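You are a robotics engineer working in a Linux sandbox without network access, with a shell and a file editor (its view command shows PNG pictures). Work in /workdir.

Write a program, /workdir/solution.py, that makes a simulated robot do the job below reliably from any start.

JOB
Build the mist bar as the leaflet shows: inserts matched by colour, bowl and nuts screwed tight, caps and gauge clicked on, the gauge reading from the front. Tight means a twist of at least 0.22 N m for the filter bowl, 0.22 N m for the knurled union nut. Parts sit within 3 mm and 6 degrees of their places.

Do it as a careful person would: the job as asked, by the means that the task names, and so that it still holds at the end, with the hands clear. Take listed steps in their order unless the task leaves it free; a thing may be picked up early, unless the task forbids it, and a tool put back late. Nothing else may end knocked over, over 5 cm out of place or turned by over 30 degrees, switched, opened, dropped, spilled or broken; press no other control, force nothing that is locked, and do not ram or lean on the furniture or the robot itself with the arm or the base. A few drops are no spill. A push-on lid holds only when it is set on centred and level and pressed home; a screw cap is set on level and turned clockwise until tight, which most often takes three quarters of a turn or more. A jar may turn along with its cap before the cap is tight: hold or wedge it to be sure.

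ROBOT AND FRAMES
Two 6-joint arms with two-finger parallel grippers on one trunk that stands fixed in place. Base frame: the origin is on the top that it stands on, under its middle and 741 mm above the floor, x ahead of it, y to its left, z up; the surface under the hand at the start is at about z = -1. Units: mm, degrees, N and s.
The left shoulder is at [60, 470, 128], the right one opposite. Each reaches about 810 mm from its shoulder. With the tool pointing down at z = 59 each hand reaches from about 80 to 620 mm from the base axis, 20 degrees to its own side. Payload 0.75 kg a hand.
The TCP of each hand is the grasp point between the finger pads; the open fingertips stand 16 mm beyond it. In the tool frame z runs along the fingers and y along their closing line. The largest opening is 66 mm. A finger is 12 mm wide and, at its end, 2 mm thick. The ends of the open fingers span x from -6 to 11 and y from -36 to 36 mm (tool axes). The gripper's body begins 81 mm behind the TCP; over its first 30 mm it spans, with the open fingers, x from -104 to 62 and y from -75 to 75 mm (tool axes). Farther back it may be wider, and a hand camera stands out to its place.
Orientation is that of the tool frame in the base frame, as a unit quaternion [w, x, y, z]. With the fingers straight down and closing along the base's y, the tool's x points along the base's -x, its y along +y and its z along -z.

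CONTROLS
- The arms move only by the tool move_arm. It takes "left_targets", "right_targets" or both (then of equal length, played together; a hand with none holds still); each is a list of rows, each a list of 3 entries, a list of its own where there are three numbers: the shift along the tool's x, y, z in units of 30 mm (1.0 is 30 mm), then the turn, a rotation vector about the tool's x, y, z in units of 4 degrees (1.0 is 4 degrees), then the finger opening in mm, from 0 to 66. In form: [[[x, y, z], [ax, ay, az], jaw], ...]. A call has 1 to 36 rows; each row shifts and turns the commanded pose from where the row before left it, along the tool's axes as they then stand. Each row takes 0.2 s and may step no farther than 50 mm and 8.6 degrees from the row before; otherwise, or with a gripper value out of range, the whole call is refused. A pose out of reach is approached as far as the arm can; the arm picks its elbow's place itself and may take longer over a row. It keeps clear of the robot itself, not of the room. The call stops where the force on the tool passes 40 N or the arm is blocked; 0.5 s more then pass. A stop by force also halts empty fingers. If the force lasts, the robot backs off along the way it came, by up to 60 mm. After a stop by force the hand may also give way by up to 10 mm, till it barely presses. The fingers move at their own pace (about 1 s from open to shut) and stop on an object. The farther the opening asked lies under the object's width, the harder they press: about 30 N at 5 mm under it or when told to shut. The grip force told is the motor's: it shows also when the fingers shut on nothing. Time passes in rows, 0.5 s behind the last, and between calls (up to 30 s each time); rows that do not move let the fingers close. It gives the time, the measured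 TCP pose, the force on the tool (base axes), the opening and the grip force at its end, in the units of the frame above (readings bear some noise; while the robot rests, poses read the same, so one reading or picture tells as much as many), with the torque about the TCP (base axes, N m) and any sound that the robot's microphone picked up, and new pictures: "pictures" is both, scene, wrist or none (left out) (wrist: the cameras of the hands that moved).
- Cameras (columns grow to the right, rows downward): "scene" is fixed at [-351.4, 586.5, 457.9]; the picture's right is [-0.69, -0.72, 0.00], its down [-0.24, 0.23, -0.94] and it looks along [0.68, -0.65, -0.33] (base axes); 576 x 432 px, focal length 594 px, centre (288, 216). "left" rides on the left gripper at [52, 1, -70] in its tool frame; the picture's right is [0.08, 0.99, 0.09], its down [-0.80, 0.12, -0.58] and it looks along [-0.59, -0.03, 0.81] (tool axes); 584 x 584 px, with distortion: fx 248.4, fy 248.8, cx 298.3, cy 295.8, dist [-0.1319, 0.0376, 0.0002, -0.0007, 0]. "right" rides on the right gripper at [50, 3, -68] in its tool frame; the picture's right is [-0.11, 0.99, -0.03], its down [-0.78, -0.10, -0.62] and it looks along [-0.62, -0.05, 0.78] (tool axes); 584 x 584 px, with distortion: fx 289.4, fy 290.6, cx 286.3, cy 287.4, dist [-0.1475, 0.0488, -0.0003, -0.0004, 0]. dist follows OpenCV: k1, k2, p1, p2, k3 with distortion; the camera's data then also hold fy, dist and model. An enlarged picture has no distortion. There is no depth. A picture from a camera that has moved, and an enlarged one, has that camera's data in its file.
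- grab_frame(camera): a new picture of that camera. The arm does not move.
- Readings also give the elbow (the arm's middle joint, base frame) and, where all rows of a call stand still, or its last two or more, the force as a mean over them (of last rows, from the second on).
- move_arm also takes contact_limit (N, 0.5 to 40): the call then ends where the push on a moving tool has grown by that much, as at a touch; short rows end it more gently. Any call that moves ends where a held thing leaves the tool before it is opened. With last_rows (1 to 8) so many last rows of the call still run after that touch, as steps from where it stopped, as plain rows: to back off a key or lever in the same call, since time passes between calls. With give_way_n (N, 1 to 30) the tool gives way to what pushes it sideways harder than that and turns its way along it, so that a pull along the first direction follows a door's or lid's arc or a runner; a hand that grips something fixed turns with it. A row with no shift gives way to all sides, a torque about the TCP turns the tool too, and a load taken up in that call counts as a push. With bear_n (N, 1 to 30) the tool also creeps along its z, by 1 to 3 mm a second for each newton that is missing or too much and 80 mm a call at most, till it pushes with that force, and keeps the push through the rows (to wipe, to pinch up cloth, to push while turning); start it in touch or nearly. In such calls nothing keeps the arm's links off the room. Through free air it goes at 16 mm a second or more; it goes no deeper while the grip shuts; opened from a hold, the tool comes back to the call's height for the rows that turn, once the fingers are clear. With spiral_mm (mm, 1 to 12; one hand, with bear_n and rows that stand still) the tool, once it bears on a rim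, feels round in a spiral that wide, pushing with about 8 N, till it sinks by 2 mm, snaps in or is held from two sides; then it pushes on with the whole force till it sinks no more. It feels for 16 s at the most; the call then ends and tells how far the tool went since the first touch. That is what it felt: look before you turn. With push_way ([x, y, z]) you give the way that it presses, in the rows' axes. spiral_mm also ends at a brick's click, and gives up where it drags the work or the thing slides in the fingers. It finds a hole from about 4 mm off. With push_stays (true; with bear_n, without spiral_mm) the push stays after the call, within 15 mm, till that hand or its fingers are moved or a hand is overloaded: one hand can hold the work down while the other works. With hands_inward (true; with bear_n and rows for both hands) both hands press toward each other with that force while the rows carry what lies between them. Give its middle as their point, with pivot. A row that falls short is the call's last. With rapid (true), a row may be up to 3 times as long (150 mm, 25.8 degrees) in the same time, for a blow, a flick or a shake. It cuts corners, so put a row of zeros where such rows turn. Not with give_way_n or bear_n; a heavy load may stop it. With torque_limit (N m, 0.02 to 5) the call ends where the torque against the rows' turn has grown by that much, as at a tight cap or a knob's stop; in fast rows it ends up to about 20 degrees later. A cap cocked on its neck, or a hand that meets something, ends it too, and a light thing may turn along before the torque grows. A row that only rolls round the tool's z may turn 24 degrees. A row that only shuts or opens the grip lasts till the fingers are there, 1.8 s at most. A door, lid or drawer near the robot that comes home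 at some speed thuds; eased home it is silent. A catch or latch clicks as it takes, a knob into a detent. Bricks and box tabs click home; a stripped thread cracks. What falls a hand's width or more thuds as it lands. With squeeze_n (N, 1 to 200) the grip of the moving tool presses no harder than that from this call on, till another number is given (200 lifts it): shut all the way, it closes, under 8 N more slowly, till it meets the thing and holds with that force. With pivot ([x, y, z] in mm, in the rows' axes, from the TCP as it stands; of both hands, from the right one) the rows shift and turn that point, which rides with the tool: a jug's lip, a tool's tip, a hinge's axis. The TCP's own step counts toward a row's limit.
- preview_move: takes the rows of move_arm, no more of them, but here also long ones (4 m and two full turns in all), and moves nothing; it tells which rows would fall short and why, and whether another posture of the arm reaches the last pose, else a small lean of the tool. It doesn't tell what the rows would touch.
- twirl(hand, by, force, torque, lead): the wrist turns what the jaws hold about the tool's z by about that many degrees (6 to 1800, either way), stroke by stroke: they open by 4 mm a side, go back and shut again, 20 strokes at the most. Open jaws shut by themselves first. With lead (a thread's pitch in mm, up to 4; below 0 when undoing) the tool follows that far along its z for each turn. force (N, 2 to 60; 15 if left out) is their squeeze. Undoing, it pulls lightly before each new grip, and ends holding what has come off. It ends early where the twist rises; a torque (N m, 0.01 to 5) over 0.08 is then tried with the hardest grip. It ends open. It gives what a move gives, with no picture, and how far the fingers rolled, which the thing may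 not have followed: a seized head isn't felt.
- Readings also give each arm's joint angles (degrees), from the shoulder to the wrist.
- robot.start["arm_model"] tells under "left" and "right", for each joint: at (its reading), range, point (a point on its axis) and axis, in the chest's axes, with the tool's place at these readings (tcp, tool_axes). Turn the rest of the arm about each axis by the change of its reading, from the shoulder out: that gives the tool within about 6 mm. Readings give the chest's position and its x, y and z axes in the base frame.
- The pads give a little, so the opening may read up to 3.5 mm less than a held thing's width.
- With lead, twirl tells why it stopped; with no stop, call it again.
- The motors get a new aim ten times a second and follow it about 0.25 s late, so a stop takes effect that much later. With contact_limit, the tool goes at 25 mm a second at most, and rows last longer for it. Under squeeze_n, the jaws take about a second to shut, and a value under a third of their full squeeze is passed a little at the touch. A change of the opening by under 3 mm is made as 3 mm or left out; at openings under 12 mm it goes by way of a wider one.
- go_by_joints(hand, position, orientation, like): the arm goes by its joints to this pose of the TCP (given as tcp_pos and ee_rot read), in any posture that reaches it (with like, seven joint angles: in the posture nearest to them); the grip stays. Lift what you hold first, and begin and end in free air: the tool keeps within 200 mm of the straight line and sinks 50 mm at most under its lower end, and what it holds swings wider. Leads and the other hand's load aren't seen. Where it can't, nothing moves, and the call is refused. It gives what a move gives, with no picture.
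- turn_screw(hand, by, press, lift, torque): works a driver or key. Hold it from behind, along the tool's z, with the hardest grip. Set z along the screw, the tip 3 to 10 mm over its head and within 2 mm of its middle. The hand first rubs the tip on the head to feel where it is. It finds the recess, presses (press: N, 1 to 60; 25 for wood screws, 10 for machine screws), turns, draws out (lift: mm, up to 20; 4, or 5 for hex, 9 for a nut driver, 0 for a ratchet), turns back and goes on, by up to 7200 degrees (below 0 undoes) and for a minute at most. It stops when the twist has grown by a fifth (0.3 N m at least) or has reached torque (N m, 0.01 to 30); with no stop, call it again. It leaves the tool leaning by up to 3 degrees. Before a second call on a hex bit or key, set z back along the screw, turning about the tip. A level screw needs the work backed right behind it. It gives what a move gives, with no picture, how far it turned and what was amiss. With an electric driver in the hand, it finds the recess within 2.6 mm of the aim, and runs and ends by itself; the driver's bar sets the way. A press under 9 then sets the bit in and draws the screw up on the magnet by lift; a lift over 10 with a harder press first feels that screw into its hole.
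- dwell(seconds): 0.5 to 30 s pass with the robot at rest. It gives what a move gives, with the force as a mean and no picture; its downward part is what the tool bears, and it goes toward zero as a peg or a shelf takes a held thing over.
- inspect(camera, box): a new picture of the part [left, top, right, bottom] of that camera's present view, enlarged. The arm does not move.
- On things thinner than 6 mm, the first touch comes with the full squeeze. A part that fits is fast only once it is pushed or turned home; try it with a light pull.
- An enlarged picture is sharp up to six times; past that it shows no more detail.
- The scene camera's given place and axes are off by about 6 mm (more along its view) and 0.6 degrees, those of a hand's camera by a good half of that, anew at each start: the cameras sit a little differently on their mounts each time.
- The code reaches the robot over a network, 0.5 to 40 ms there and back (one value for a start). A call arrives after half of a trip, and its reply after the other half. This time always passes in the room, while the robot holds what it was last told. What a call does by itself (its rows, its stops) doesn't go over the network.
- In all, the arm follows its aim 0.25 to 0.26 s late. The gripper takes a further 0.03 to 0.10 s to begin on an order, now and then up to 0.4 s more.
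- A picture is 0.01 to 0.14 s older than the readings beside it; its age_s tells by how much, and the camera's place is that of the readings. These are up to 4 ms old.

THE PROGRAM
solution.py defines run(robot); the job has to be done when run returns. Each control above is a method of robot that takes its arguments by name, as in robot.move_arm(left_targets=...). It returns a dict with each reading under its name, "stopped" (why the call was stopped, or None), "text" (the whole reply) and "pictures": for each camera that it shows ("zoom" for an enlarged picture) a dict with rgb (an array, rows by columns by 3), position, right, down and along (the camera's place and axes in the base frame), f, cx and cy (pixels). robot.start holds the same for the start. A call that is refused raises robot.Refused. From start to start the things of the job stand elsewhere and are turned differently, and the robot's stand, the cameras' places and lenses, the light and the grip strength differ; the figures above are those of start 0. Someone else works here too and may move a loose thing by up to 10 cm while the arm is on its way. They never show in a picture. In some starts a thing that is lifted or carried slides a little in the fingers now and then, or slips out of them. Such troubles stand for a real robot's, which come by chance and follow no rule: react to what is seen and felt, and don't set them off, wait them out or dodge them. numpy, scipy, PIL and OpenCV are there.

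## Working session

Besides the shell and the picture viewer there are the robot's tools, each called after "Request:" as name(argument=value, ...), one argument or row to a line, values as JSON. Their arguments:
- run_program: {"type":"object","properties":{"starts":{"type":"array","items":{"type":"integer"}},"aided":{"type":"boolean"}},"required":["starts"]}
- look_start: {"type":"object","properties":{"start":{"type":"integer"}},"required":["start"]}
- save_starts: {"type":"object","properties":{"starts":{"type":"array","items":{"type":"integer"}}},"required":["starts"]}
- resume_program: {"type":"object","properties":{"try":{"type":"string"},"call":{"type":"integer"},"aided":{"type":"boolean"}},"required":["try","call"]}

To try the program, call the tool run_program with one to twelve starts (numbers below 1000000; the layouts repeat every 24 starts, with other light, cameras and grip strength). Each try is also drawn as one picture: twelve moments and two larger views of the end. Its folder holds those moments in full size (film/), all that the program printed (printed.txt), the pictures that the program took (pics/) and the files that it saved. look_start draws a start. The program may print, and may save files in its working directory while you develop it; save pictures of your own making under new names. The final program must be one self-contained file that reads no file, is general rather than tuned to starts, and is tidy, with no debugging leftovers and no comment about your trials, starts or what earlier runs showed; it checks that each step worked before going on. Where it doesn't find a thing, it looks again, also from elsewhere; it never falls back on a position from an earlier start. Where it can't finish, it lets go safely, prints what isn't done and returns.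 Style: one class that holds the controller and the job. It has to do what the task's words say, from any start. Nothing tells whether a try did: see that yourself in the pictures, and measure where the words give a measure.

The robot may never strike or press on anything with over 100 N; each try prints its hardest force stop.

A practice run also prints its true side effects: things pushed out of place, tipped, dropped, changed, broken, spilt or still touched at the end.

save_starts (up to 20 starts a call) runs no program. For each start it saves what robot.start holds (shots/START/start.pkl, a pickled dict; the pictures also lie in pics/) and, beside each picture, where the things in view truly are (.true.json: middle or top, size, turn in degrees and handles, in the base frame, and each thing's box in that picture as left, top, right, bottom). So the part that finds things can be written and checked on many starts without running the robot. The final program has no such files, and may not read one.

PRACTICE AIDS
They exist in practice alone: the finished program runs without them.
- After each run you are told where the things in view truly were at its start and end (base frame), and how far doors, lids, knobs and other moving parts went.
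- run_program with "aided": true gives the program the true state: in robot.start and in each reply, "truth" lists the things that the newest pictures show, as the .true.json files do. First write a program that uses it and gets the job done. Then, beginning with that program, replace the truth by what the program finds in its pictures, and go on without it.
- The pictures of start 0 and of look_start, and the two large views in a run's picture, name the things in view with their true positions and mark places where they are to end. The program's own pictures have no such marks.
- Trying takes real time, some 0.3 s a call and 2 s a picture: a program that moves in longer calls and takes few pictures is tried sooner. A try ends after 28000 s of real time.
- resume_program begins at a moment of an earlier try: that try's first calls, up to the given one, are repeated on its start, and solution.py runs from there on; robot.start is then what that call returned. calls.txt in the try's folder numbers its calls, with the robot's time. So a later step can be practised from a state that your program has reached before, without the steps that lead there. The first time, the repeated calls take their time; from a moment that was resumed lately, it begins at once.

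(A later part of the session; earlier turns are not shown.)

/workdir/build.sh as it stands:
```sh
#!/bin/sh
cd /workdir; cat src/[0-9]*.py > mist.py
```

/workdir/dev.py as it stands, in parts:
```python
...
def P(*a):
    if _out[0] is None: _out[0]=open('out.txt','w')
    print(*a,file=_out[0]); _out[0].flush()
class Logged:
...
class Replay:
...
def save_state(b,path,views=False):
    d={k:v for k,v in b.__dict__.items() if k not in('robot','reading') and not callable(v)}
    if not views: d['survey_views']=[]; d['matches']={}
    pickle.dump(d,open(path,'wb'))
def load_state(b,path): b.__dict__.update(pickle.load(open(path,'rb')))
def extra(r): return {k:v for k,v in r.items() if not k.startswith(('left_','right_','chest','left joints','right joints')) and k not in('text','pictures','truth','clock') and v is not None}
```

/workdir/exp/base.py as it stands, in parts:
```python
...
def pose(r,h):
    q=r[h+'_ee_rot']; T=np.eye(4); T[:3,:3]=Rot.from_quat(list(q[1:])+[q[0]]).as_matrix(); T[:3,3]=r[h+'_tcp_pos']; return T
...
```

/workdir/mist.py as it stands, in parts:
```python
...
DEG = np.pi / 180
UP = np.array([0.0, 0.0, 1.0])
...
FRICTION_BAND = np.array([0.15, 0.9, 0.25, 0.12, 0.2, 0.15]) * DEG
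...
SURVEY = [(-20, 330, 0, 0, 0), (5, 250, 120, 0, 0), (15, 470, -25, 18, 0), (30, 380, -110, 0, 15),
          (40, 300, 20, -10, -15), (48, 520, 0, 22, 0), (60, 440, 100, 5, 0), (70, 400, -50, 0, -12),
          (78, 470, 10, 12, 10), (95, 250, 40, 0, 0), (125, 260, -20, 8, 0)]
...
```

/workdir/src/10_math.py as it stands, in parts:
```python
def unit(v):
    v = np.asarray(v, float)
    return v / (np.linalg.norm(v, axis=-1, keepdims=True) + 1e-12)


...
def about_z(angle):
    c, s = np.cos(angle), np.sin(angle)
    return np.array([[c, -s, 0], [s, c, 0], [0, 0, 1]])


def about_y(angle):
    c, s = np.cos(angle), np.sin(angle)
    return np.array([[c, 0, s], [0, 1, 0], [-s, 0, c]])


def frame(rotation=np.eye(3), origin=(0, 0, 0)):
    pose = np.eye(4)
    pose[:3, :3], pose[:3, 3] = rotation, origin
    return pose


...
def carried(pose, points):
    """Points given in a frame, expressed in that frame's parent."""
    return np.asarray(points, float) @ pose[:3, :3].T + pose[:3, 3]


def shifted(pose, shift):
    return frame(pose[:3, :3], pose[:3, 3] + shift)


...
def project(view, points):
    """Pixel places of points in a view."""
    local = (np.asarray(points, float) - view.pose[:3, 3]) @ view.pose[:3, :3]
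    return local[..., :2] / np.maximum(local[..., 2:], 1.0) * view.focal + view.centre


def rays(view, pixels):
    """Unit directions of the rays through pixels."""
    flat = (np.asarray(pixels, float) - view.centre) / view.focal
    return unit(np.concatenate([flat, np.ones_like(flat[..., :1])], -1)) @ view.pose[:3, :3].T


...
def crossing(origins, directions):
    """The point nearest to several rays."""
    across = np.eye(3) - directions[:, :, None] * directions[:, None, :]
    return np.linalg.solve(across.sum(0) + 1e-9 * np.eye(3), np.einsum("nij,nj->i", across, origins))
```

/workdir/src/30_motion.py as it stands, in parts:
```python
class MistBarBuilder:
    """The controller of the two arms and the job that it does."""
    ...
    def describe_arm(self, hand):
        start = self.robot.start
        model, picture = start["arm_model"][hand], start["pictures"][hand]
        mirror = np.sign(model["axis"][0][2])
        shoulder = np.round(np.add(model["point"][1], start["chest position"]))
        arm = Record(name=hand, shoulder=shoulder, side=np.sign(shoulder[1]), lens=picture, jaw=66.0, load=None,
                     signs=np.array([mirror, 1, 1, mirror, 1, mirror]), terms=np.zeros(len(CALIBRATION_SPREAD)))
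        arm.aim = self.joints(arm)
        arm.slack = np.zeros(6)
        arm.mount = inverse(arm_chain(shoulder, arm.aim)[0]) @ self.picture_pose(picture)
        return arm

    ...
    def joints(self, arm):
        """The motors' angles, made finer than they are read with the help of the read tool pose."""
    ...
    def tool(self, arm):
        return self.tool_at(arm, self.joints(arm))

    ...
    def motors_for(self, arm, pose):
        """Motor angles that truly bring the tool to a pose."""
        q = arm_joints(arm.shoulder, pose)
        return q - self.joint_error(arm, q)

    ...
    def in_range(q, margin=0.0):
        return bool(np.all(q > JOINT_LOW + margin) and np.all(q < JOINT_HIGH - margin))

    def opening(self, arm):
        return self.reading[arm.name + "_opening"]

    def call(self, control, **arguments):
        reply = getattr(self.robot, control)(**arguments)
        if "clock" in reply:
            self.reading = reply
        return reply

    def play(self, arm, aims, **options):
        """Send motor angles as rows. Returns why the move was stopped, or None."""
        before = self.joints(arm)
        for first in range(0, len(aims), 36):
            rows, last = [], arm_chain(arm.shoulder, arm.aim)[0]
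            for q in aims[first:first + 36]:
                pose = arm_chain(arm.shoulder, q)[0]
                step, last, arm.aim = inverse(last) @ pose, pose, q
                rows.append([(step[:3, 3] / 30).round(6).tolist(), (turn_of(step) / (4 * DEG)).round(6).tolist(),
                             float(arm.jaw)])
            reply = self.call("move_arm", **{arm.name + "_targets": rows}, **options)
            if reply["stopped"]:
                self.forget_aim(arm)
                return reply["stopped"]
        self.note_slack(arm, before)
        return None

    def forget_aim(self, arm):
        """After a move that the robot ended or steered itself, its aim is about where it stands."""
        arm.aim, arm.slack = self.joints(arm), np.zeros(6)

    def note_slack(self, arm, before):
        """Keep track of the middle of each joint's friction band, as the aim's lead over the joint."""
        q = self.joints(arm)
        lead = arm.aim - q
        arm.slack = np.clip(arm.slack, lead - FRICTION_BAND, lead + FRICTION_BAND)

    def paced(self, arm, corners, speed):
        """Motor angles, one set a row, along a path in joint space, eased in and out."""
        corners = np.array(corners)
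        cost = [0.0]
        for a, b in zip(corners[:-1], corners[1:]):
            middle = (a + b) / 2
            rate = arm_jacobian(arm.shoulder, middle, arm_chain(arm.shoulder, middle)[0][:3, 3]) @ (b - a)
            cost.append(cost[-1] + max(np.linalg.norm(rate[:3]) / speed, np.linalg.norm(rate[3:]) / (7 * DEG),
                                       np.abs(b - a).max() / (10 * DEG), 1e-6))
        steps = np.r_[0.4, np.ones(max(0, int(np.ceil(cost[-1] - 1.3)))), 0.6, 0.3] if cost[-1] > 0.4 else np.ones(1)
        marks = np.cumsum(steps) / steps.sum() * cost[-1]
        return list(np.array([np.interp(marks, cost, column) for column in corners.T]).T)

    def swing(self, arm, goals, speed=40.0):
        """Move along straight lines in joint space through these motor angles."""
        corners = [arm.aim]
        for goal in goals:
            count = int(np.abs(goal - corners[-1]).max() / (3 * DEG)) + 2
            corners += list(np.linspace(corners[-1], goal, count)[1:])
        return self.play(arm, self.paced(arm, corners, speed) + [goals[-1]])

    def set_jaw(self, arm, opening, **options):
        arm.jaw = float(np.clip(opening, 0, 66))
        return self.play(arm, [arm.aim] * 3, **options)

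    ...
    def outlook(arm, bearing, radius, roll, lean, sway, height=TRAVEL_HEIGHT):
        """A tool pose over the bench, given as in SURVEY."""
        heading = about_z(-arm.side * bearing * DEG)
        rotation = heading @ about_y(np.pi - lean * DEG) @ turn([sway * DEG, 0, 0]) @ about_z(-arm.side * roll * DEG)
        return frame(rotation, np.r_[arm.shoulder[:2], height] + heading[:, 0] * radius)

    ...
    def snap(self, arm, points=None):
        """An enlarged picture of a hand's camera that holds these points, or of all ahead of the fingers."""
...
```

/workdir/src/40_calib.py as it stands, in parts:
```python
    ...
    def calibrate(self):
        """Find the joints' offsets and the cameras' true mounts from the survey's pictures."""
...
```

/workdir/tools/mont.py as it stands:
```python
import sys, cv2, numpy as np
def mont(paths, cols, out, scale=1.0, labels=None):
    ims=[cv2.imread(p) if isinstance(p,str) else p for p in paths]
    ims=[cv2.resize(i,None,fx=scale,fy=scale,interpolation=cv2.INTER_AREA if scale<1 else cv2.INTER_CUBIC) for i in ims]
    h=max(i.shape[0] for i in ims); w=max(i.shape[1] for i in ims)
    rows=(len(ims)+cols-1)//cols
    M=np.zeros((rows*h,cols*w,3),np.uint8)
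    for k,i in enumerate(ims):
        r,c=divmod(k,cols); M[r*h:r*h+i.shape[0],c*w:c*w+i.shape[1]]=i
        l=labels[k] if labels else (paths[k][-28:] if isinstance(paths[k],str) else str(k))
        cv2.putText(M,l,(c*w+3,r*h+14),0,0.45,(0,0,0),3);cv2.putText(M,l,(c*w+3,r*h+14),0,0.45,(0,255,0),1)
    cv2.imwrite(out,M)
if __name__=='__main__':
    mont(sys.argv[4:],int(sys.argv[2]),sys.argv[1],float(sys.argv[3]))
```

Request:
run_program(
  starts=[0,11,12],
  aided=true,
)

```text
start 0: the program ran to its end; ended at 99 s after 48 calls; force stops 0; side effects: none; picture: runs/010_start0/film.png
truly, at the start (base frame, mm): filter seal middle [212.0, 324.0, 23.0], turned -161.0 degrees; filter screen middle [427.0, 164.0, 29.0], turned 101.0 degrees; flow insert middle [198.0, -338.0, 23.0], turned -68.0 degrees; riser tube middle [351.0, -60.0, 34.0], turned -122.0 degrees; flow insert middle [246.0, -218.0, 23.0], turned -67.0 degrees; riser tube middle [154.0, -38.0, 34.0], turned 45.0 degrees; flow insert middle [211.0, -279.0, 23.0], turned -130.0 degrees; riser tube middle [528.0, -279.0, 34.0], turned -95.0 degrees; filter bowl middle [295.0, 355.0, 33.0], turned -109.0 degrees; pressure gauge middle [319.0, 146.0, 18.0], turned -30.0 degrees; knurled union nut middle [346.0, -241.0, 19.0], turned 122.0 degrees; mist cap middle [282.0, -235.0, 19.0], turned -11.0 degrees; knurled union nut middle [326.0, -311.0, 19.0], turned -35.0 degrees; mist cap middle [274.0, -293.0, 19.0], turned 137.0 degrees; knurled union nut middle [312.0, -372.0, 19.0], turned 91.0 degrees; mist cap middle [241.0, -348.0, 19.0], turned -161.0 degrees
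truly, at the end (base frame, mm): filter seal middle [212.0, 324.0, 23.0], turned -161.0 degrees; filter screen middle [427.0, 164.0, 29.0], turned 101.0 degrees; flow insert middle [198.0, -338.0, 23.0], turned -68.0 degrees; riser tube middle [351.0, -60.0, 34.0], turned -122.0 degrees; flow insert middle [246.0, -218.0, 23.0], turned -67.0 degrees; riser tube middle [154.0, -38.0, 34.0], turned 45.0 degrees; flow insert middle [211.0, -279.0, 23.0], turned -130.0 degrees; riser tube middle [528.0, -279.0, 34.0], turned -95.0 degrees; filter bowl middle [295.0, 355.0, 33.0], turned -109.0 degrees; pressure gauge middle [319.0, 146.0, 18.0], turned -30.0 degrees; knurled union nut middle [346.0, -241.0, 19.0], turned 122.0 degrees; mist cap middle [282.0, -235.0, 19.0], turned -11.0 degrees; knurled union nut middle [326.0, -311.0, 19.0], turned -35.0 degrees; mist cap middle [274.0, -293.0, 19.0], turned 137.0 degrees; knurled union nut middle [312.0, -372.0, 19.0], turned 91.0 degrees; mist cap middle [241.0, -348.0, 19.0], turned -161.0 degrees

start 11: the program ran to its end; ended at 99 s after 48 calls; force stops 0; side effects: none; picture: runs/010_start11/film.png
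truly, at the start (base frame, mm): filter seal middle [112.0, -290.0, 18.0], turned -67.0 degrees; filter screen middle [-63.0, -185.0, 25.0], turned 110.0 degrees; flow insert middle [590.0, 179.0, 18.0], turned -178.0 degrees; riser tube middle [369.0, 490.0, 30.0], turned 118.0 degrees; flow insert middle [516.0, 105.0, 18.0], turned 97.0 degrees; riser tube middle [295.0, 55.0, 30.0], turned -102.0 degrees; flow insert middle [553.0, 154.0, 18.0], turned 132.0 degrees; riser tube middle [201.0, 150.0, 30.0], turned -131.0 degrees; filter bowl middle [43.0, -248.0, 35.0], turned -47.0 degrees; pressure gauge middle [86.0, -174.0, 32.0], turned 47.0 degrees; knurled union nut middle [423.0, 181.0, 14.0], turned 107.0 degrees; mist cap middle [483.0, 142.0, 15.0], turned -22.0 degrees; knurled union nut middle [476.0, 215.0, 14.0], turned -19.0 degrees; mist cap middle [512.0, 196.0, 15.0], turned -106.0 degrees; knurled union nut middle [489.0, 264.0, 14.0], turned -11.0 degrees; mist cap middle [544.0, 239.0, 15.0], turned 145.0 degrees
truly, at the end (base frame, mm): filter seal middle [112.0, -290.0, 18.0], turned -67.0 degrees; filter screen middle [-63.0, -185.0, 25.0], turned 110.0 degrees; flow insert middle [590.0, 179.0, 18.0], turned -178.0 degrees; riser tube middle [369.0, 490.0, 30.0], turned 118.0 degrees; flow insert middle [516.0, 105.0, 18.0], turned 97.0 degrees; riser tube middle [295.0, 55.0, 30.0], turned -102.0 degrees; flow insert middle [553.0, 154.0, 18.0], turned 132.0 degrees; riser tube middle [201.0, 150.0, 30.0], turned -131.0 degrees; filter bowl middle [43.0, -248.0, 35.0], turned -47.0 degrees; pressure gauge middle [86.0, -174.0, 32.0], turned 47.0 degrees; knurled union nut middle [423.0, 181.0, 14.0], turned 107.0 degrees; mist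 cap middle [483.0, 142.0, 15.0], turned -22.0 degrees; knurled union nut middle [476.0, 215.0, 14.0], turned -19.0 degrees; mist cap middle [512.0, 196.0, 15.0], turned -106.0 degrees; knurled union nut middle [489.0, 264.0, 14.0], turned -11.0 degrees; mist cap middle [544.0, 239.0, 15.0], turned 145.0 degrees

start 12: the program ran to its end; ended at 100 s after 48 calls; force stops 0; side effects: none; picture: runs/010_start12/film.png
truly, at the start (base frame, mm): filter seal middle [126.0, -321.0, 15.0], turned -64.0 degrees; filter screen middle [-91.0, -267.0, 21.0], turned -97.0 degrees; flow insert middle [307.0, 195.0, 15.0], turned 94.0 degrees; riser tube middle [246.0, -44.0, 26.0], turned -113.0 degrees; flow insert middle [260.0, 95.0, 15.0], turned 168.0 degrees; riser tube middle [79.0, 35.0, 26.0], turned -121.0 degrees; flow insert middle [305.0, 159.0, 15.0], turned -42.0 degrees; riser tube middle [88.0, 244.0, 26.0], turned 121.0 degrees; filter bowl middle [76.0, -271.0, 25.0], turned 51.0 degrees; pressure gauge middle [19.0, -168.0, 10.0], turned -90.0 degrees; knurled union nut middle [175.0, 144.0, 11.0], turned 160.0 degrees; mist cap middle [225.0, 117.0, 12.0], turned 2.0 degrees; knurled union nut middle [210.0, 206.0, 11.0], turned 66.0 degrees; mist cap middle [258.0, 185.0, 12.0], turned 118.0 degrees; knurled union nut middle [217.0, 266.0, 11.0], turned -34.0 degrees; mist cap middle [282.0, 242.0, 12.0], turned -34.0 degrees
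truly, at the end (base frame, mm): filter seal middle [126.0, -321.0, 15.0], turned -64.0 degrees; filter screen middle [-91.0, -267.0, 21.0], turned -97.0 degrees; flow insert middle [307.0, 195.0, 15.0], turned 94.0 degrees; riser tube middle [246.0, -44.0, 26.0], turned -113.0 degrees; flow insert middle [260.0, 95.0, 15.0], turned 168.0 degrees; riser tube middle [79.0, 35.0, 26.0], turned -121.0 degrees; flow insert middle [305.0, 159.0, 15.0], turned -42.0 degrees; riser tube middle [88.0, 244.0, 26.0], turned 121.0 degrees; filter bowl middle [76.0, -271.0, 25.0], turned 51.0 degrees; pressure gauge middle [19.0, -168.0, 10.0], turned -90.0 degrees; knurled union nut middle [175.0, 144.0, 11.0], turned 160.0 degrees; mist cap middle [225.0, 117.0, 12.0], turned 2.0 degrees; knurled union nut middle [210.0, 206.0, 11.0], turned 66.0 degrees; mist cap middle [258.0, 185.0, 12.0], turned 118.0 degrees; knurled union nut middle [217.0, 266.0, 11.0], turned -34.0 degrees; mist cap middle [282.0, 242.0, 12.0], turned -34.0 degrees
```

```bash
cd /workdir; cut -c1-250 $(ls -d runs/* | tail -1)/out.txt | tail -12; grep -h "{'" runs/009*/out.txt; cat > tools/t_cal.py <<'E'
import sys; sys.path.insert(0,'/workdir')
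from dev import *
def load(run):
    R=Replay(run); b=MistBarBuilder(R)
    while R.n+1<len(R.L):
        n,name,kw,r=R.L[R.n+1]
        if name=='inspect': b.survey_views.append(b.snap(b.arms[kw['camera']])); b.survey_views[-1].truth=r.get('truth')
        else: b.call(name)
    return b
if __name__=='__main__':
  for run in sys.argv[1:]:
    b=load(run); t=time.time(); e=b.calibrate(); print(run,e,len(b.landmarks),time.time()-t)
    for a in b.arms.values(): print(a.terms[:10]/DEG,a.terms[10:13],a.terms[13:]/DEG)
    D={}
    for v in b.survey_views:
        for t in v.truth or []:
            if 'box' in t and min(t['box'])>0 and max(t['box'])<584 and max(t['size'])<50: D.setdefault((t['name'],*t['centre']),[]).append((v.pose[:3,3],rays(v,np.reshape(t['box'],(2,2)).mean(0)-.5)))
    E=np.array([crossing(*map(np.array,zip(*o)))-k[1:] for k,o in D.items() if len(o)>=3]); print('truth err',len(E),E.mean(0),E.std(0))
    z=b.landmarks[:,2]; print(np.histogram(z,np.arange(-15,16,2))[0])
E
python3 tools/t_cal.py runs/009*; python3 tools/mont.py viz/a.png 6 0.5 runs/009_start11/pics/*zoom.png
```

```text
(-20, 330, 0, 0, 0) True [-20.    -4.12  80.98  -0.   103.14   0.  ] [-0.85 -0.37  0.82  1.38 -0.23 -0.77] {}
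(5, 250, 120, 0, 0) True [  5.   -19.12  95.88  -0.   103.25 120.  ] [-1.51  0.49  0.06  1.26 -0.2  -1.31] {}
(15, 470, -25, 18, 0) True [ 15.    11.72  62.76   0.    87.52 -25.  ] [-0.77 -0.58  0.57  1.    0.36  0.04] {}
(30, 380, -110, 0, 15) True [  37.75    6.4    69.44  -15.45  105.67 -106.25] [-0.36  0.92 -0.12  0.58 -0.45  0.17] {}
(40, 300, 20, -10, -15) True [ 31.19  -3.07  81.69  14.46 112.9   16.81] [-0.24  0.66 -0.06  0.3  -0.47 -0.5 ] {}
(48, 520, 0, 22, 0) True [48.   20.63 50.43  0.   86.94  0.  ] [-0.19 -0.98  0.98  0.09  0.13  0.44] {}
(60, 440, 100, 5, 0) True [ 60.    15.86  54.94   0.   104.2  100.  ] [ 0.06  1.34 -0.47 -0.2   0.1  -0.09] {}
(70, 400, -50, 0, -12) True [ 64.07  10.66  63.17  12.49 107.04 -52.34] [ 0.01  1.02 -0.15 -0.35 -0.21  0.45] {}
(78, 470, 10, 12, 10) True [ 82.62  17.33  54.07 -11.02  97.31  13.18] [ 0.21 -0.42  0.25 -0.45  0.18  0.01] {}
(95, 250, 40, 0, 0) True [ 95.   -19.12  95.88  -0.   103.25  40.  ] [ 0.99  0.4  -0.18 -1.3  -0.35  0.86] {}
(125, 260, -20, 8, 0) True [125.   -22.46  99.01   0.    95.45 -20.  ] [ 1.35  1.08  0.04 -1.6   0.07  1.32] {}
66.37871360778809grep: runs/009*/out.txt: No such file or directory
Traceback (most recent call last):
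  File "/workdir/tools/t_cal.py", line 12, in <module>
    b=load(run); t=time.time(); e=b.calibrate(); print(run,e,len(b.landmarks),time.time()-t)
  File "/workdir/tools/t_cal.py", line 4, in load
    R=Replay(run); b=MistBarBuilder(R)
  File "/workdir/dev.py", line 41, in __init__
    s.L=readlog(run); s.n=0; s.start=s.load(s.L[0][3]); s.strict=strict
        ~~~~~~~^^^^^
  File "/workdir/dev.py", line 27, in readlog
    L=[];f=open(run+'/log.pkl','rb')
           ~~~~^^^^^^^^^^^^^^^^^^^^^
FileNotFoundError: [Errno 2] No such file or directory: 'runs/009*/log.pkl'
[ WARN:0@0.013] global loadsave.cpp:275 findDecoder imread_('runs/009_start11/pics/*zoom.png'): can't open/read file: check file path/integrity
Traceback (most recent call last):
  File "/workdir/tools/mont.py", line 14, in <module>
    mont(sys.argv[4:],int(sys.argv[2]),sys.argv[1],float(sys.argv[3]))
    ~~~~^^^^^^^^^^^^^^^^^^^^^^^^^^^^^^^^^^^^^^^^^^^^^^^^^^^^^^^^^^^^^^
  File "/workdir/tools/mont.py", line 4, in mont
    ims=[cv2.resize(i,None,fx=scale,fy=scale,interpolation=cv2.INTER_AREA if scale<1 else cv2.INTER_CUBIC) for i in ims]
         ~~~~~~~~~~^^^^^^^^^^^^^^^^^^^^^^^^^^^^^^^^^^^^^^^^^^^^^^^^^^^^^^^^^^^^^^^^^^^^^^^^^^^^^^^^^^^^^^^
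cv2.error: OpenCV(4.12.0) /io/opencv/modules/imgproc/src/resize.cpp:4208: error: (-215:Assertion failed) !ssize.empty() in function 'resize'
```

View /workdir/viz/a.png

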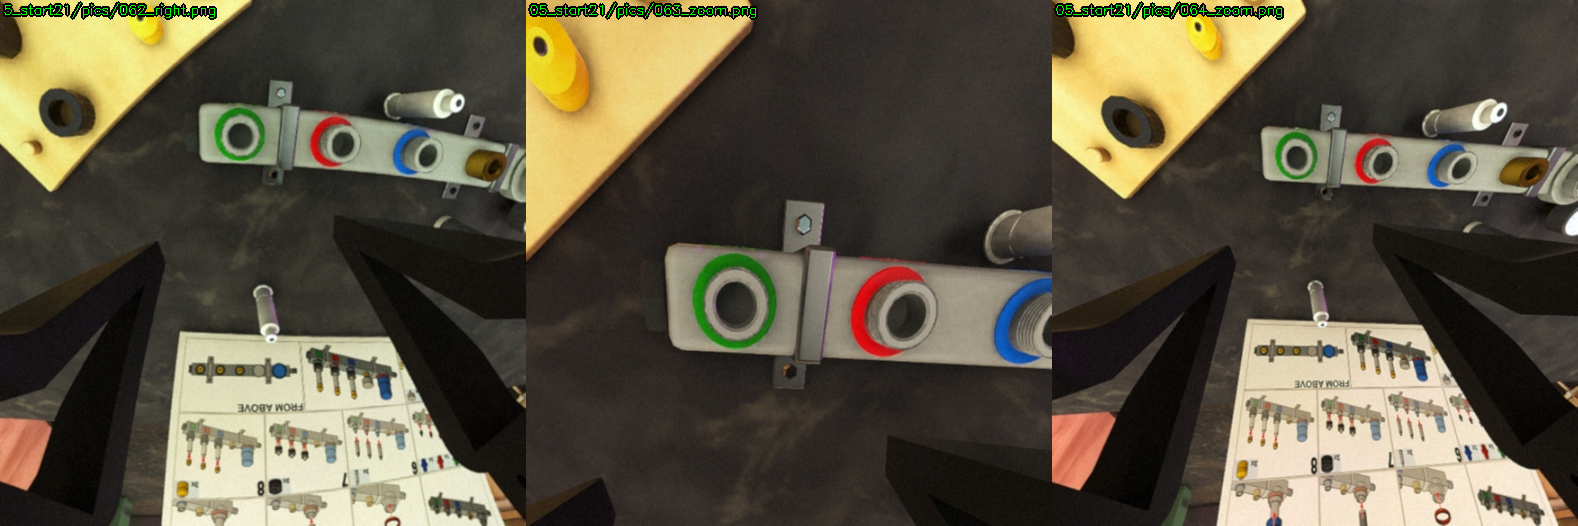

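```bash
cd /workdir; python3 tools/t_cal.py runs/010*; python3 tools/mont.py viz/a.png 6 0.5 runs/010_start11/pics/*zoom.png
```

```text
runs/010_start0 0.21003597867235158 343 4.42923641204834
[-0.45 -0.23  0.15  0.35 -2.4  -2.31 -0.08 -0.01 -0.07  0.01] [ 1.04 -2.36  0.12] [-0.08 -0.02 -0.08]
[-1.07  0.04 -0.35  1.92  0.43 -3.21 -0.01 -0.03  0.05 -0.32] [ 1.66 -0.56 -9.55] [ 0.17 -0.24 -0.3 ]
truth err 0 nan nan
[  0   0   0   0   2   8 107  84   5   0   1   1   0   1   1]
runs/010_start11 0.20907577102080105 415 5.3721654415130615
[-1.18  0.67  0.    1.82 -2.17 -0.77  0.04  0.01 -0.12  0.08] [0.64 3.45 2.76] [-0.06  0.06  0.01]
[-0.28  0.56  0.08 -0.91  0.5   2.54  0.05 -0.02  0.09 -0.01] [-2.35  0.06  0.02] [ 0.08 -0.22 -0.05]
truth err 0 nan nan
[  0  24 100 165  40   2   1   0   0   0   0   0   1   0   2]
runs/010_start12 0.2209984678509786 520 4.934175491333008
[-0.23 -0.07 -0.1   0.79 -0.68 -2.2   0.03 -0.03 -0.03 -0.14] [-0.94  0.02 -2.48] [0.15 0.29 0.16]
[-0.52 -0.09 -0.21  1.79 -0.44 -3.   -0.06  0.04  0.21  0.05] [0.53 2.67 7.33] [0.26 0.2  0.06]
truth err 0 nan nan
[  0   1   5  71 213   6   0   0   0   2   1   0   2   0   1]/workdir/tools/t_cal.py:18: RuntimeWarning: Mean of empty slice.
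  E=np.array([crossing(*map(np.array,zip(*o)))-k[1:] for k,o in D.items() if len(o)>=3]); print('truth err',len(E),E.mean(0),E.std(0))
numpy/_core/_methods.py:144: RuntimeWarning: invalid value encountered in scalar divide
  ret = ret.dtype.type(ret / rcount)
numpy/_core/_methods.py:222: RuntimeWarning: Degrees of freedom <= 0 for slice
  ret = _var(a, axis=axis, dtype=dtype, out=out, ddof=ddof,
numpy/_core/_methods.py:180: RuntimeWarning: invalid value encountered in divide
  arrmean = um.true_divide(arrmean, div, out=arrmean,
numpy/_core/_methods.py:214: RuntimeWarning: invalid value encountered in scalar divide
  ret = ret.dtype.type(ret / rcount)
```

View /workdir/viz/a.png

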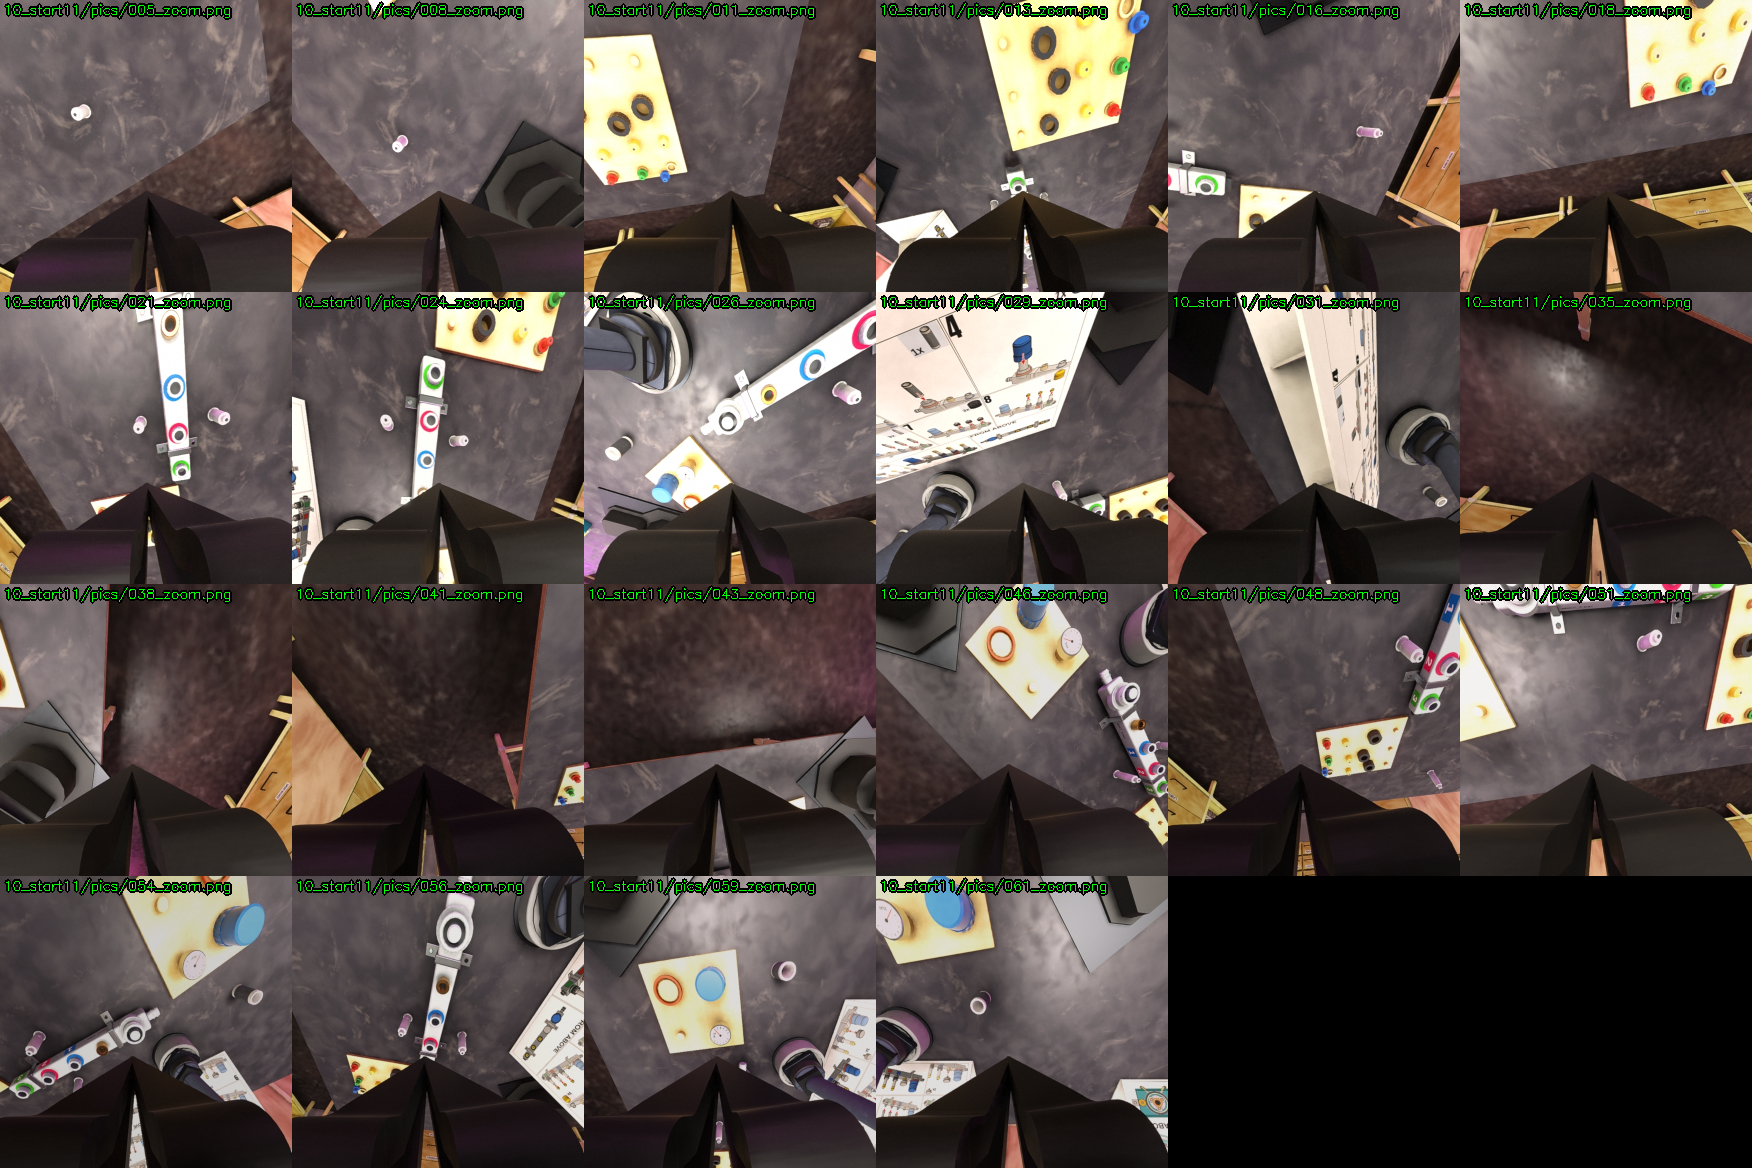

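```bash
cd /workdir
python3 - <<'E'
import re
p='/workdir/src/30_motion.py'; s=open(p).read()
s=s.replace("        arm.slack = np.zeros(6)\n","")
s=s.replace("        before = self.joints(arm)\n","")
s=s.replace("        self.note_slack(arm, before)\n","")
s=s.replace("arm.aim, arm.slack = self.joints(arm), np.zeros(6)","arm.aim = self.joints(arm)")
a=s.index("    def note_slack"); b=s.index("    def paced")
s=s[:a]+'''    def correct_aim(self, arm):
        """In free air each joint rests within its friction band of the aim, which keeps the aim's estimate true."""
        q = self.joints(arm)
        arm.aim = np.clip(arm.aim, q - FRICTION_BAND, q + FRICTION_BAND)

'''+s[b:]
s=s.replace("        return self.play(arm, self.paced(arm, corners, speed) + [goals[-1]])","        stopped = self.play(arm, self.paced(arm, corners, speed) + [goals[-1]])\n        self.correct_aim(arm)\n        return stopped")
open(p,'w').write(s)
E
./build.sh; mkdir -p state; python3 - <<'E'
import sys; sys.path.insert(0,'/workdir/tools')
from t_cal import *
b=load('/workdir/runs/010_start0'); b.calibrate(); save_state(b,'/workdir/state/s0.pkl',True)
for v,name in((8,'a'),): pass
E
cat > solution.py <<'E'
import sys; sys.path.insert(0,'/workdir')
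from dev import *
def cube(c,r): return np.array(c)+np.array([[1,0,0],[-1,0,0],[0,1,0],[0,-1,0],[0,0,1],[0,0,-1]])*r*1.2
def run(robot):
    b=MistBarBuilder.__new__(MistBarBuilder); b.robot=Logged(robot); load_state(b,'/workdir/state/s0.pkl'); P(list(robot.start))
    b.call('dwell',seconds=0.5); L,R=b.arms['left'],b.arms['right']; V={}
    for a in(L,R): b.forget_aim(a)
    def go(a,T):
        q=b.motors_for(a,T); assert b.in_range(q),q/DEG
        st=b.swing(a,[q]); P(st,(b.joints(a)-q)/DEG,extra(b.reading))
    try:
        L.jaw=R.jaw=66
        go(L,b.outlook(L,64.6,300,0,50,0))
        for yaw in(25.4,115.4):
            T=frame(about_z(yaw*DEG)@about_y(np.pi),[330,-100,290]); go(R,T)
            for jaw in((66,) if yaw<50 else (66,20,0)):
                b.set_jaw(R,jaw); T=b.tool(R)
                for k,(c,r) in enumerate((([-15,0,-90],125),([0,0,-15],45))):
                    v=b.snap(L,cube(carried(T,c),r)); v.T=T; v.o=b.opening(R); V[f'g{yaw:.0f}_{jaw}_{k}']=v
        R.jaw=66; go(R,b.outlook(R,0,260,0,0,0))
        def look(a,name,c,r,dyaw=0,elev=30,dist=230):
            c=np.array(c,float); az=np.arctan2(*(c-a.shoulder)[1::-1])+dyaw*DEG
            Rm=about_z(az)@about_y(np.pi-(90-elev-36)*DEG); d=about_z(az)@[np.cos(elev*DEG),0,-np.sin(elev*DEG)]
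            T=frame(Rm,c-d*(dist-87)); 
            go(a,shifted(b.tool(a),[0,0,max(0,190-b.tool(a)[2,3])])); go(a,shifted(T,[0,0,190-T[2,3]])); go(a,T)
            V[name]=b.snap(a,cube(c,r)); V[name].c=c
        def more(a,name,c,r): V[name]=b.snap(a,cube(c,r)); V[name].c=np.array(c,float)
        ports=dict(f=[275,107,55],g=[271,43,50],p1=[267,-12,50],p2=[263,-72,50],p3=[259,-132,50])
        for k,(dy,el) in enumerate(((35,25),(-40,28),(20,60))):
            look(L,f'f{k}',ports['f'],45,dy,el,240); more(L,f'g{k}',ports['g'],30); more(L,f'p1{k}',ports['p1'],30); more(L,f'gauge{k}',[319,146,18],30); more(L,f'barL{k}',ports['g'],150)
        look(L,'screen0',[427,164,29],40,0,25,260); look(L,'screen1',[427,164,29],35,0,70)
        look(L,'gauge3',[319,146,18],30,10,18,290)
        look(L,'seal0',[212,324,23],35,-100,30,250); look(L,'seal1',[212,324,23],35,-100,70)
        look(L,'bowl0',[295,355,33],45,-60,75); look(L,'bowl1',[295,355,33],45,100,35,240); look(L,'bowl2',[295,355,33],45,-130,35,240)
        go(L,shifted(b.tool(L),[0,0,120])); go(L,b.outlook(L,0,260,0,0,0))
        for k,(dy,el) in enumerate(((-35,25),(40,28),(-20,65))):
            look(R,f'p3{k}',ports['p3'],30,dy,el,240); more(R,f'p2{k}',ports['p2'],30); more(R,f'riser{k}',[351,-60,34],42); more(R,f'barR{k}',ports['p2'],150)
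        for k,(dy,el) in enumerate(((-50,25),(0,70))):
            look(R,f'cap{k}',[282,-235,19],17,dy,el,250); more(R,f'nut{k}',[346,-241,19],22); more(R,f'insert{k}',[246,-218,23],20)
    finally:
        pickle.dump((b.arms,V),open('views.pkl','wb'))
E
```

```text
(no output)
```

Request:
resume_program(
  try="010_start0",
  call=48,
  aided=true,
)

```text
start 0: the program ran to its end; ended at 233 s after 109 calls; force stops 0; side effects: none; picture: runs/011_start0/film.png
truly, at the start (base frame, mm): filter seal middle [212.0, 324.0, 23.0], turned -161.0 degrees; filter screen middle [427.0, 164.0, 29.0], turned 101.0 degrees; flow insert middle [198.0, -338.0, 23.0], turned -68.0 degrees; riser tube middle [351.0, -60.0, 34.0], turned -122.0 degrees; flow insert middle [246.0, -218.0, 23.0], turned -67.0 degrees; riser tube middle [154.0, -38.0, 34.0], turned 45.0 degrees; flow insert middle [211.0, -279.0, 23.0], turned -130.0 degrees; riser tube middle [528.0, -279.0, 34.0], turned -95.0 degrees; filter bowl middle [295.0, 355.0, 33.0], turned -109.0 degrees; pressure gauge middle [319.0, 146.0, 18.0], turned -30.0 degrees; knurled union nut middle [346.0, -241.0, 19.0], turned 122.0 degrees; mist cap middle [282.0, -235.0, 19.0], turned -11.0 degrees; knurled union nut middle [326.0, -311.0, 19.0], turned -35.0 degrees; mist cap middle [274.0, -293.0, 19.0], turned 137.0 degrees; knurled union nut middle [312.0, -372.0, 19.0], turned 91.0 degrees; mist cap middle [241.0, -348.0, 19.0], turned -161.0 degrees
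truly, at the end (base frame, mm): filter seal middle [212.0, 324.0, 23.0], turned -161.0 degrees; filter screen middle [427.0, 164.0, 29.0], turned 101.0 degrees; flow insert middle [198.0, -338.0, 23.0], turned -68.0 degrees; riser tube middle [351.0, -60.0, 34.0], turned -122.0 degrees; flow insert middle [246.0, -218.0, 23.0], turned -67.0 degrees; riser tube middle [154.0, -38.0, 34.0], turned 45.0 degrees; flow insert middle [211.0, -279.0, 23.0], turned -130.0 degrees; riser tube middle [528.0, -279.0, 34.0], turned -95.0 degrees; filter bowl middle [295.0, 355.0, 33.0], turned -109.0 degrees; pressure gauge middle [319.0, 146.0, 18.0], turned -30.0 degrees; knurled union nut middle [346.0, -241.0, 19.0], turned 122.0 degrees; mist cap middle [282.0, -235.0, 19.0], turned -11.0 degrees; knurled union nut middle [326.0, -311.0, 19.0], turned -35.0 degrees; mist cap middle [274.0, -293.0, 19.0], turned 137.0 degrees; knurled union nut middle [312.0, -372.0, 19.0], turned 91.0 degrees; mist cap middle [241.0, -348.0, 19.0], turned -161.0 degrees
```

```bash
cd /workdir; R=$(ls -d runs/* | tail -1); cut -c1-250 $R/out.txt | sed -n '1,5p'; grep "{'" $R/out.txt; cat > tools/rect.py <<'E'
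import sys; sys.path.insert(0,'/workdir')
from dev import *
from mont import mont
def rect(v,o,e1,e2,xr,yr,px=580,grid=5,gamma=1):
    k=px/max(xr[1]-xr[0],yr[1]-yr[0]); xs=xr[0]+np.arange(int((xr[1]-xr[0])*k))/k; ys=yr[1]-np.arange(int((yr[1]-yr[0])*k))/k
    Pn=np.array(o)+xs[None,:,None]*np.array(e1)+ys[:,None,None]*np.array(e2); uv=project(v,Pn).astype(np.float32)
    im=cv2.remap(v.rgb[:,:,::-1].copy(),uv[...,0],uv[...,1],cv2.INTER_CUBIC); im=(255*(im/255.)**gamma).astype(np.uint8); g=im.copy()
    for x in range(int(np.ceil(xr[0]/grid))*grid,int(xr[1])+1,grid): u=int(round((x-xr[0])*k)); cv2.line(g,(u,0),(u,9999),(255,255,0) if x%(2*grid)==0 else (128,128,128),1)
    for y in range(int(np.ceil(yr[0]/grid))*grid,int(yr[1])+1,grid): u=int(round((yr[1]-y)*k)); cv2.line(g,(0,u),(9999,u),(255,255,0) if y%(2*grid)==0 else (128,128,128),1)
    im=cv2.addWeighted(im,.7,g,.3,0)
    for x in range(int(np.ceil(xr[0]/grid/2))*grid*2,int(xr[1])+1,2*grid): cv2.putText(im,str(x),(int((x-xr[0])*k)-8,im.shape[0]-4),0,.4,(0,255,255),1)
    for y in range(int(np.ceil(yr[0]/grid/2))*grid*2,int(yr[1])+1,2*grid): cv2.putText(im,str(y),(1,int((yr[1]-y)*k)+4),0,.4,(0,255,255),1)
    return im
def side(v,c,xr,yr,**kw):
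    d=unit(np.r_[(np.array(c)-v.pose[:3,3])[:2],0]); return rect(v,c,np.cross(d,UP),UP,xr,yr,**kw)
E
cd tools; python3 - <<E
from rect import *
arms,V=pickle.load(open('/workdir/$R/views.pkl','rb')); print(list(V))
ims=[];N=['g25_66_0','g115_66_0','g115_20_0','g25_66_1','g115_66_1','g115_20_1']
for n in N:
    v=V[n];T=v.T;e=T[:3,0] if n[1]=='2' else T[:3,1]; big=n[-1]=='0'; o=T[:3,3]
    if n=='g25_66_1': o=o+T[:3,1]*33*np.sign(T[:3,1]@(v.pose[:3,3]-o))
    ims.append(rect(v,o,e,-T[:3,2],(-125,125) if big else(-48,48),(-30,220) if big else(-26,70),grid=10 if big else 5,gamma=.55,px=560))
mont(ims,3,'/workdir/viz/a.png',labels=N)
E
```

```text
['stopped', 'text', 'clock', 'left_tcp_pos', 'left_ee_rot', 'left_force', 'left_wrist_torque', 'left_opening', 'left_gripper_force', 'left_joint angles', 'left_elbow', 'right_tcp_pos', 'right_ee_rot', 'right_force', 'right_wrist_torque', 'right_openi
None [ 0.21  1.14 -0.47  0.52  0.58  0.08] {}
None [-0.31  0.72 -0.94 -0.41  0.68 -0.05] {}
None [-0.06  1.21 -1.23 -0.36  0.59  0.16] {}
None [ 0.34  1.83 -0.4  -0.09  0.2  -0.18] {}
['g25_66_0', 'g25_66_1', 'g115_66_0', 'g115_66_1', 'g115_20_0', 'g115_20_1', 'g115_0_0', 'g115_0_1', 'f0', 'g0', 'p10', 'gauge0', 'barL0', 'f1', 'g1', 'p11', 'gauge1', 'barL1', 'f2', 'g2', 'p12', 'gauge2', 'barL2', 'screen0', 'screen1', 'gauge3', 'seal0', 'seal1', 'bowl0', 'bowl1', 'bowl2', 'p30', 'p20', 'riser0', 'barR0', 'p31', 'p21', 'riser1', 'barR1', 'p32', 'p22', 'riser2', 'barR2', 'cap0', 'nut0', 'insert0', 'cap1', 'nut1', 'insert1']
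```

View /workdir/viz/a.png

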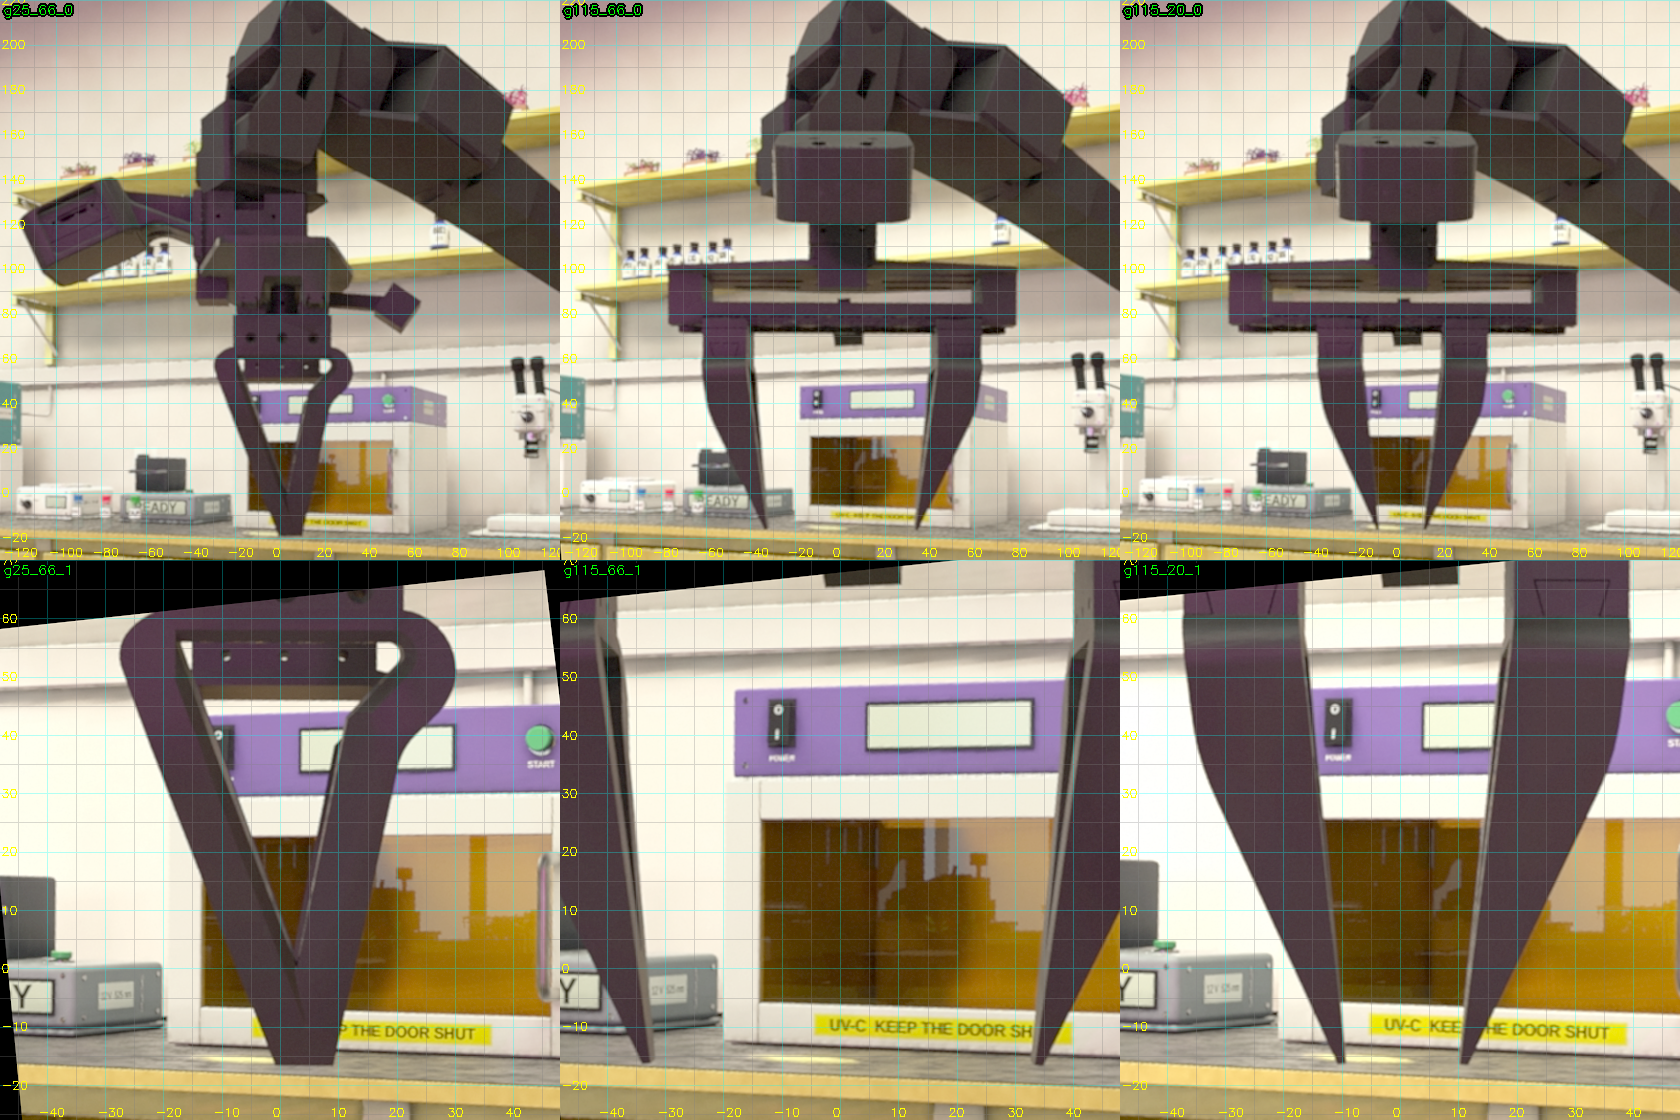

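```bash
cd /workdir
cd tools; python3 - <<E
from rect import *
arms,V=pickle.load(open('/workdir/runs/011_start0/views.pkl','rb'))
ims=[];N=['f0','f2','g0','p10','p32','gauge3','screen0','seal0','riser0','cap0','nut0','insert0']
for n in N:
    v=V[n]; ims.append(v.rgb[:,:,::-1])
mont(ims,4,'/workdir/viz/a.png',.72,labels=N)
E
```

```text
(no output)
```

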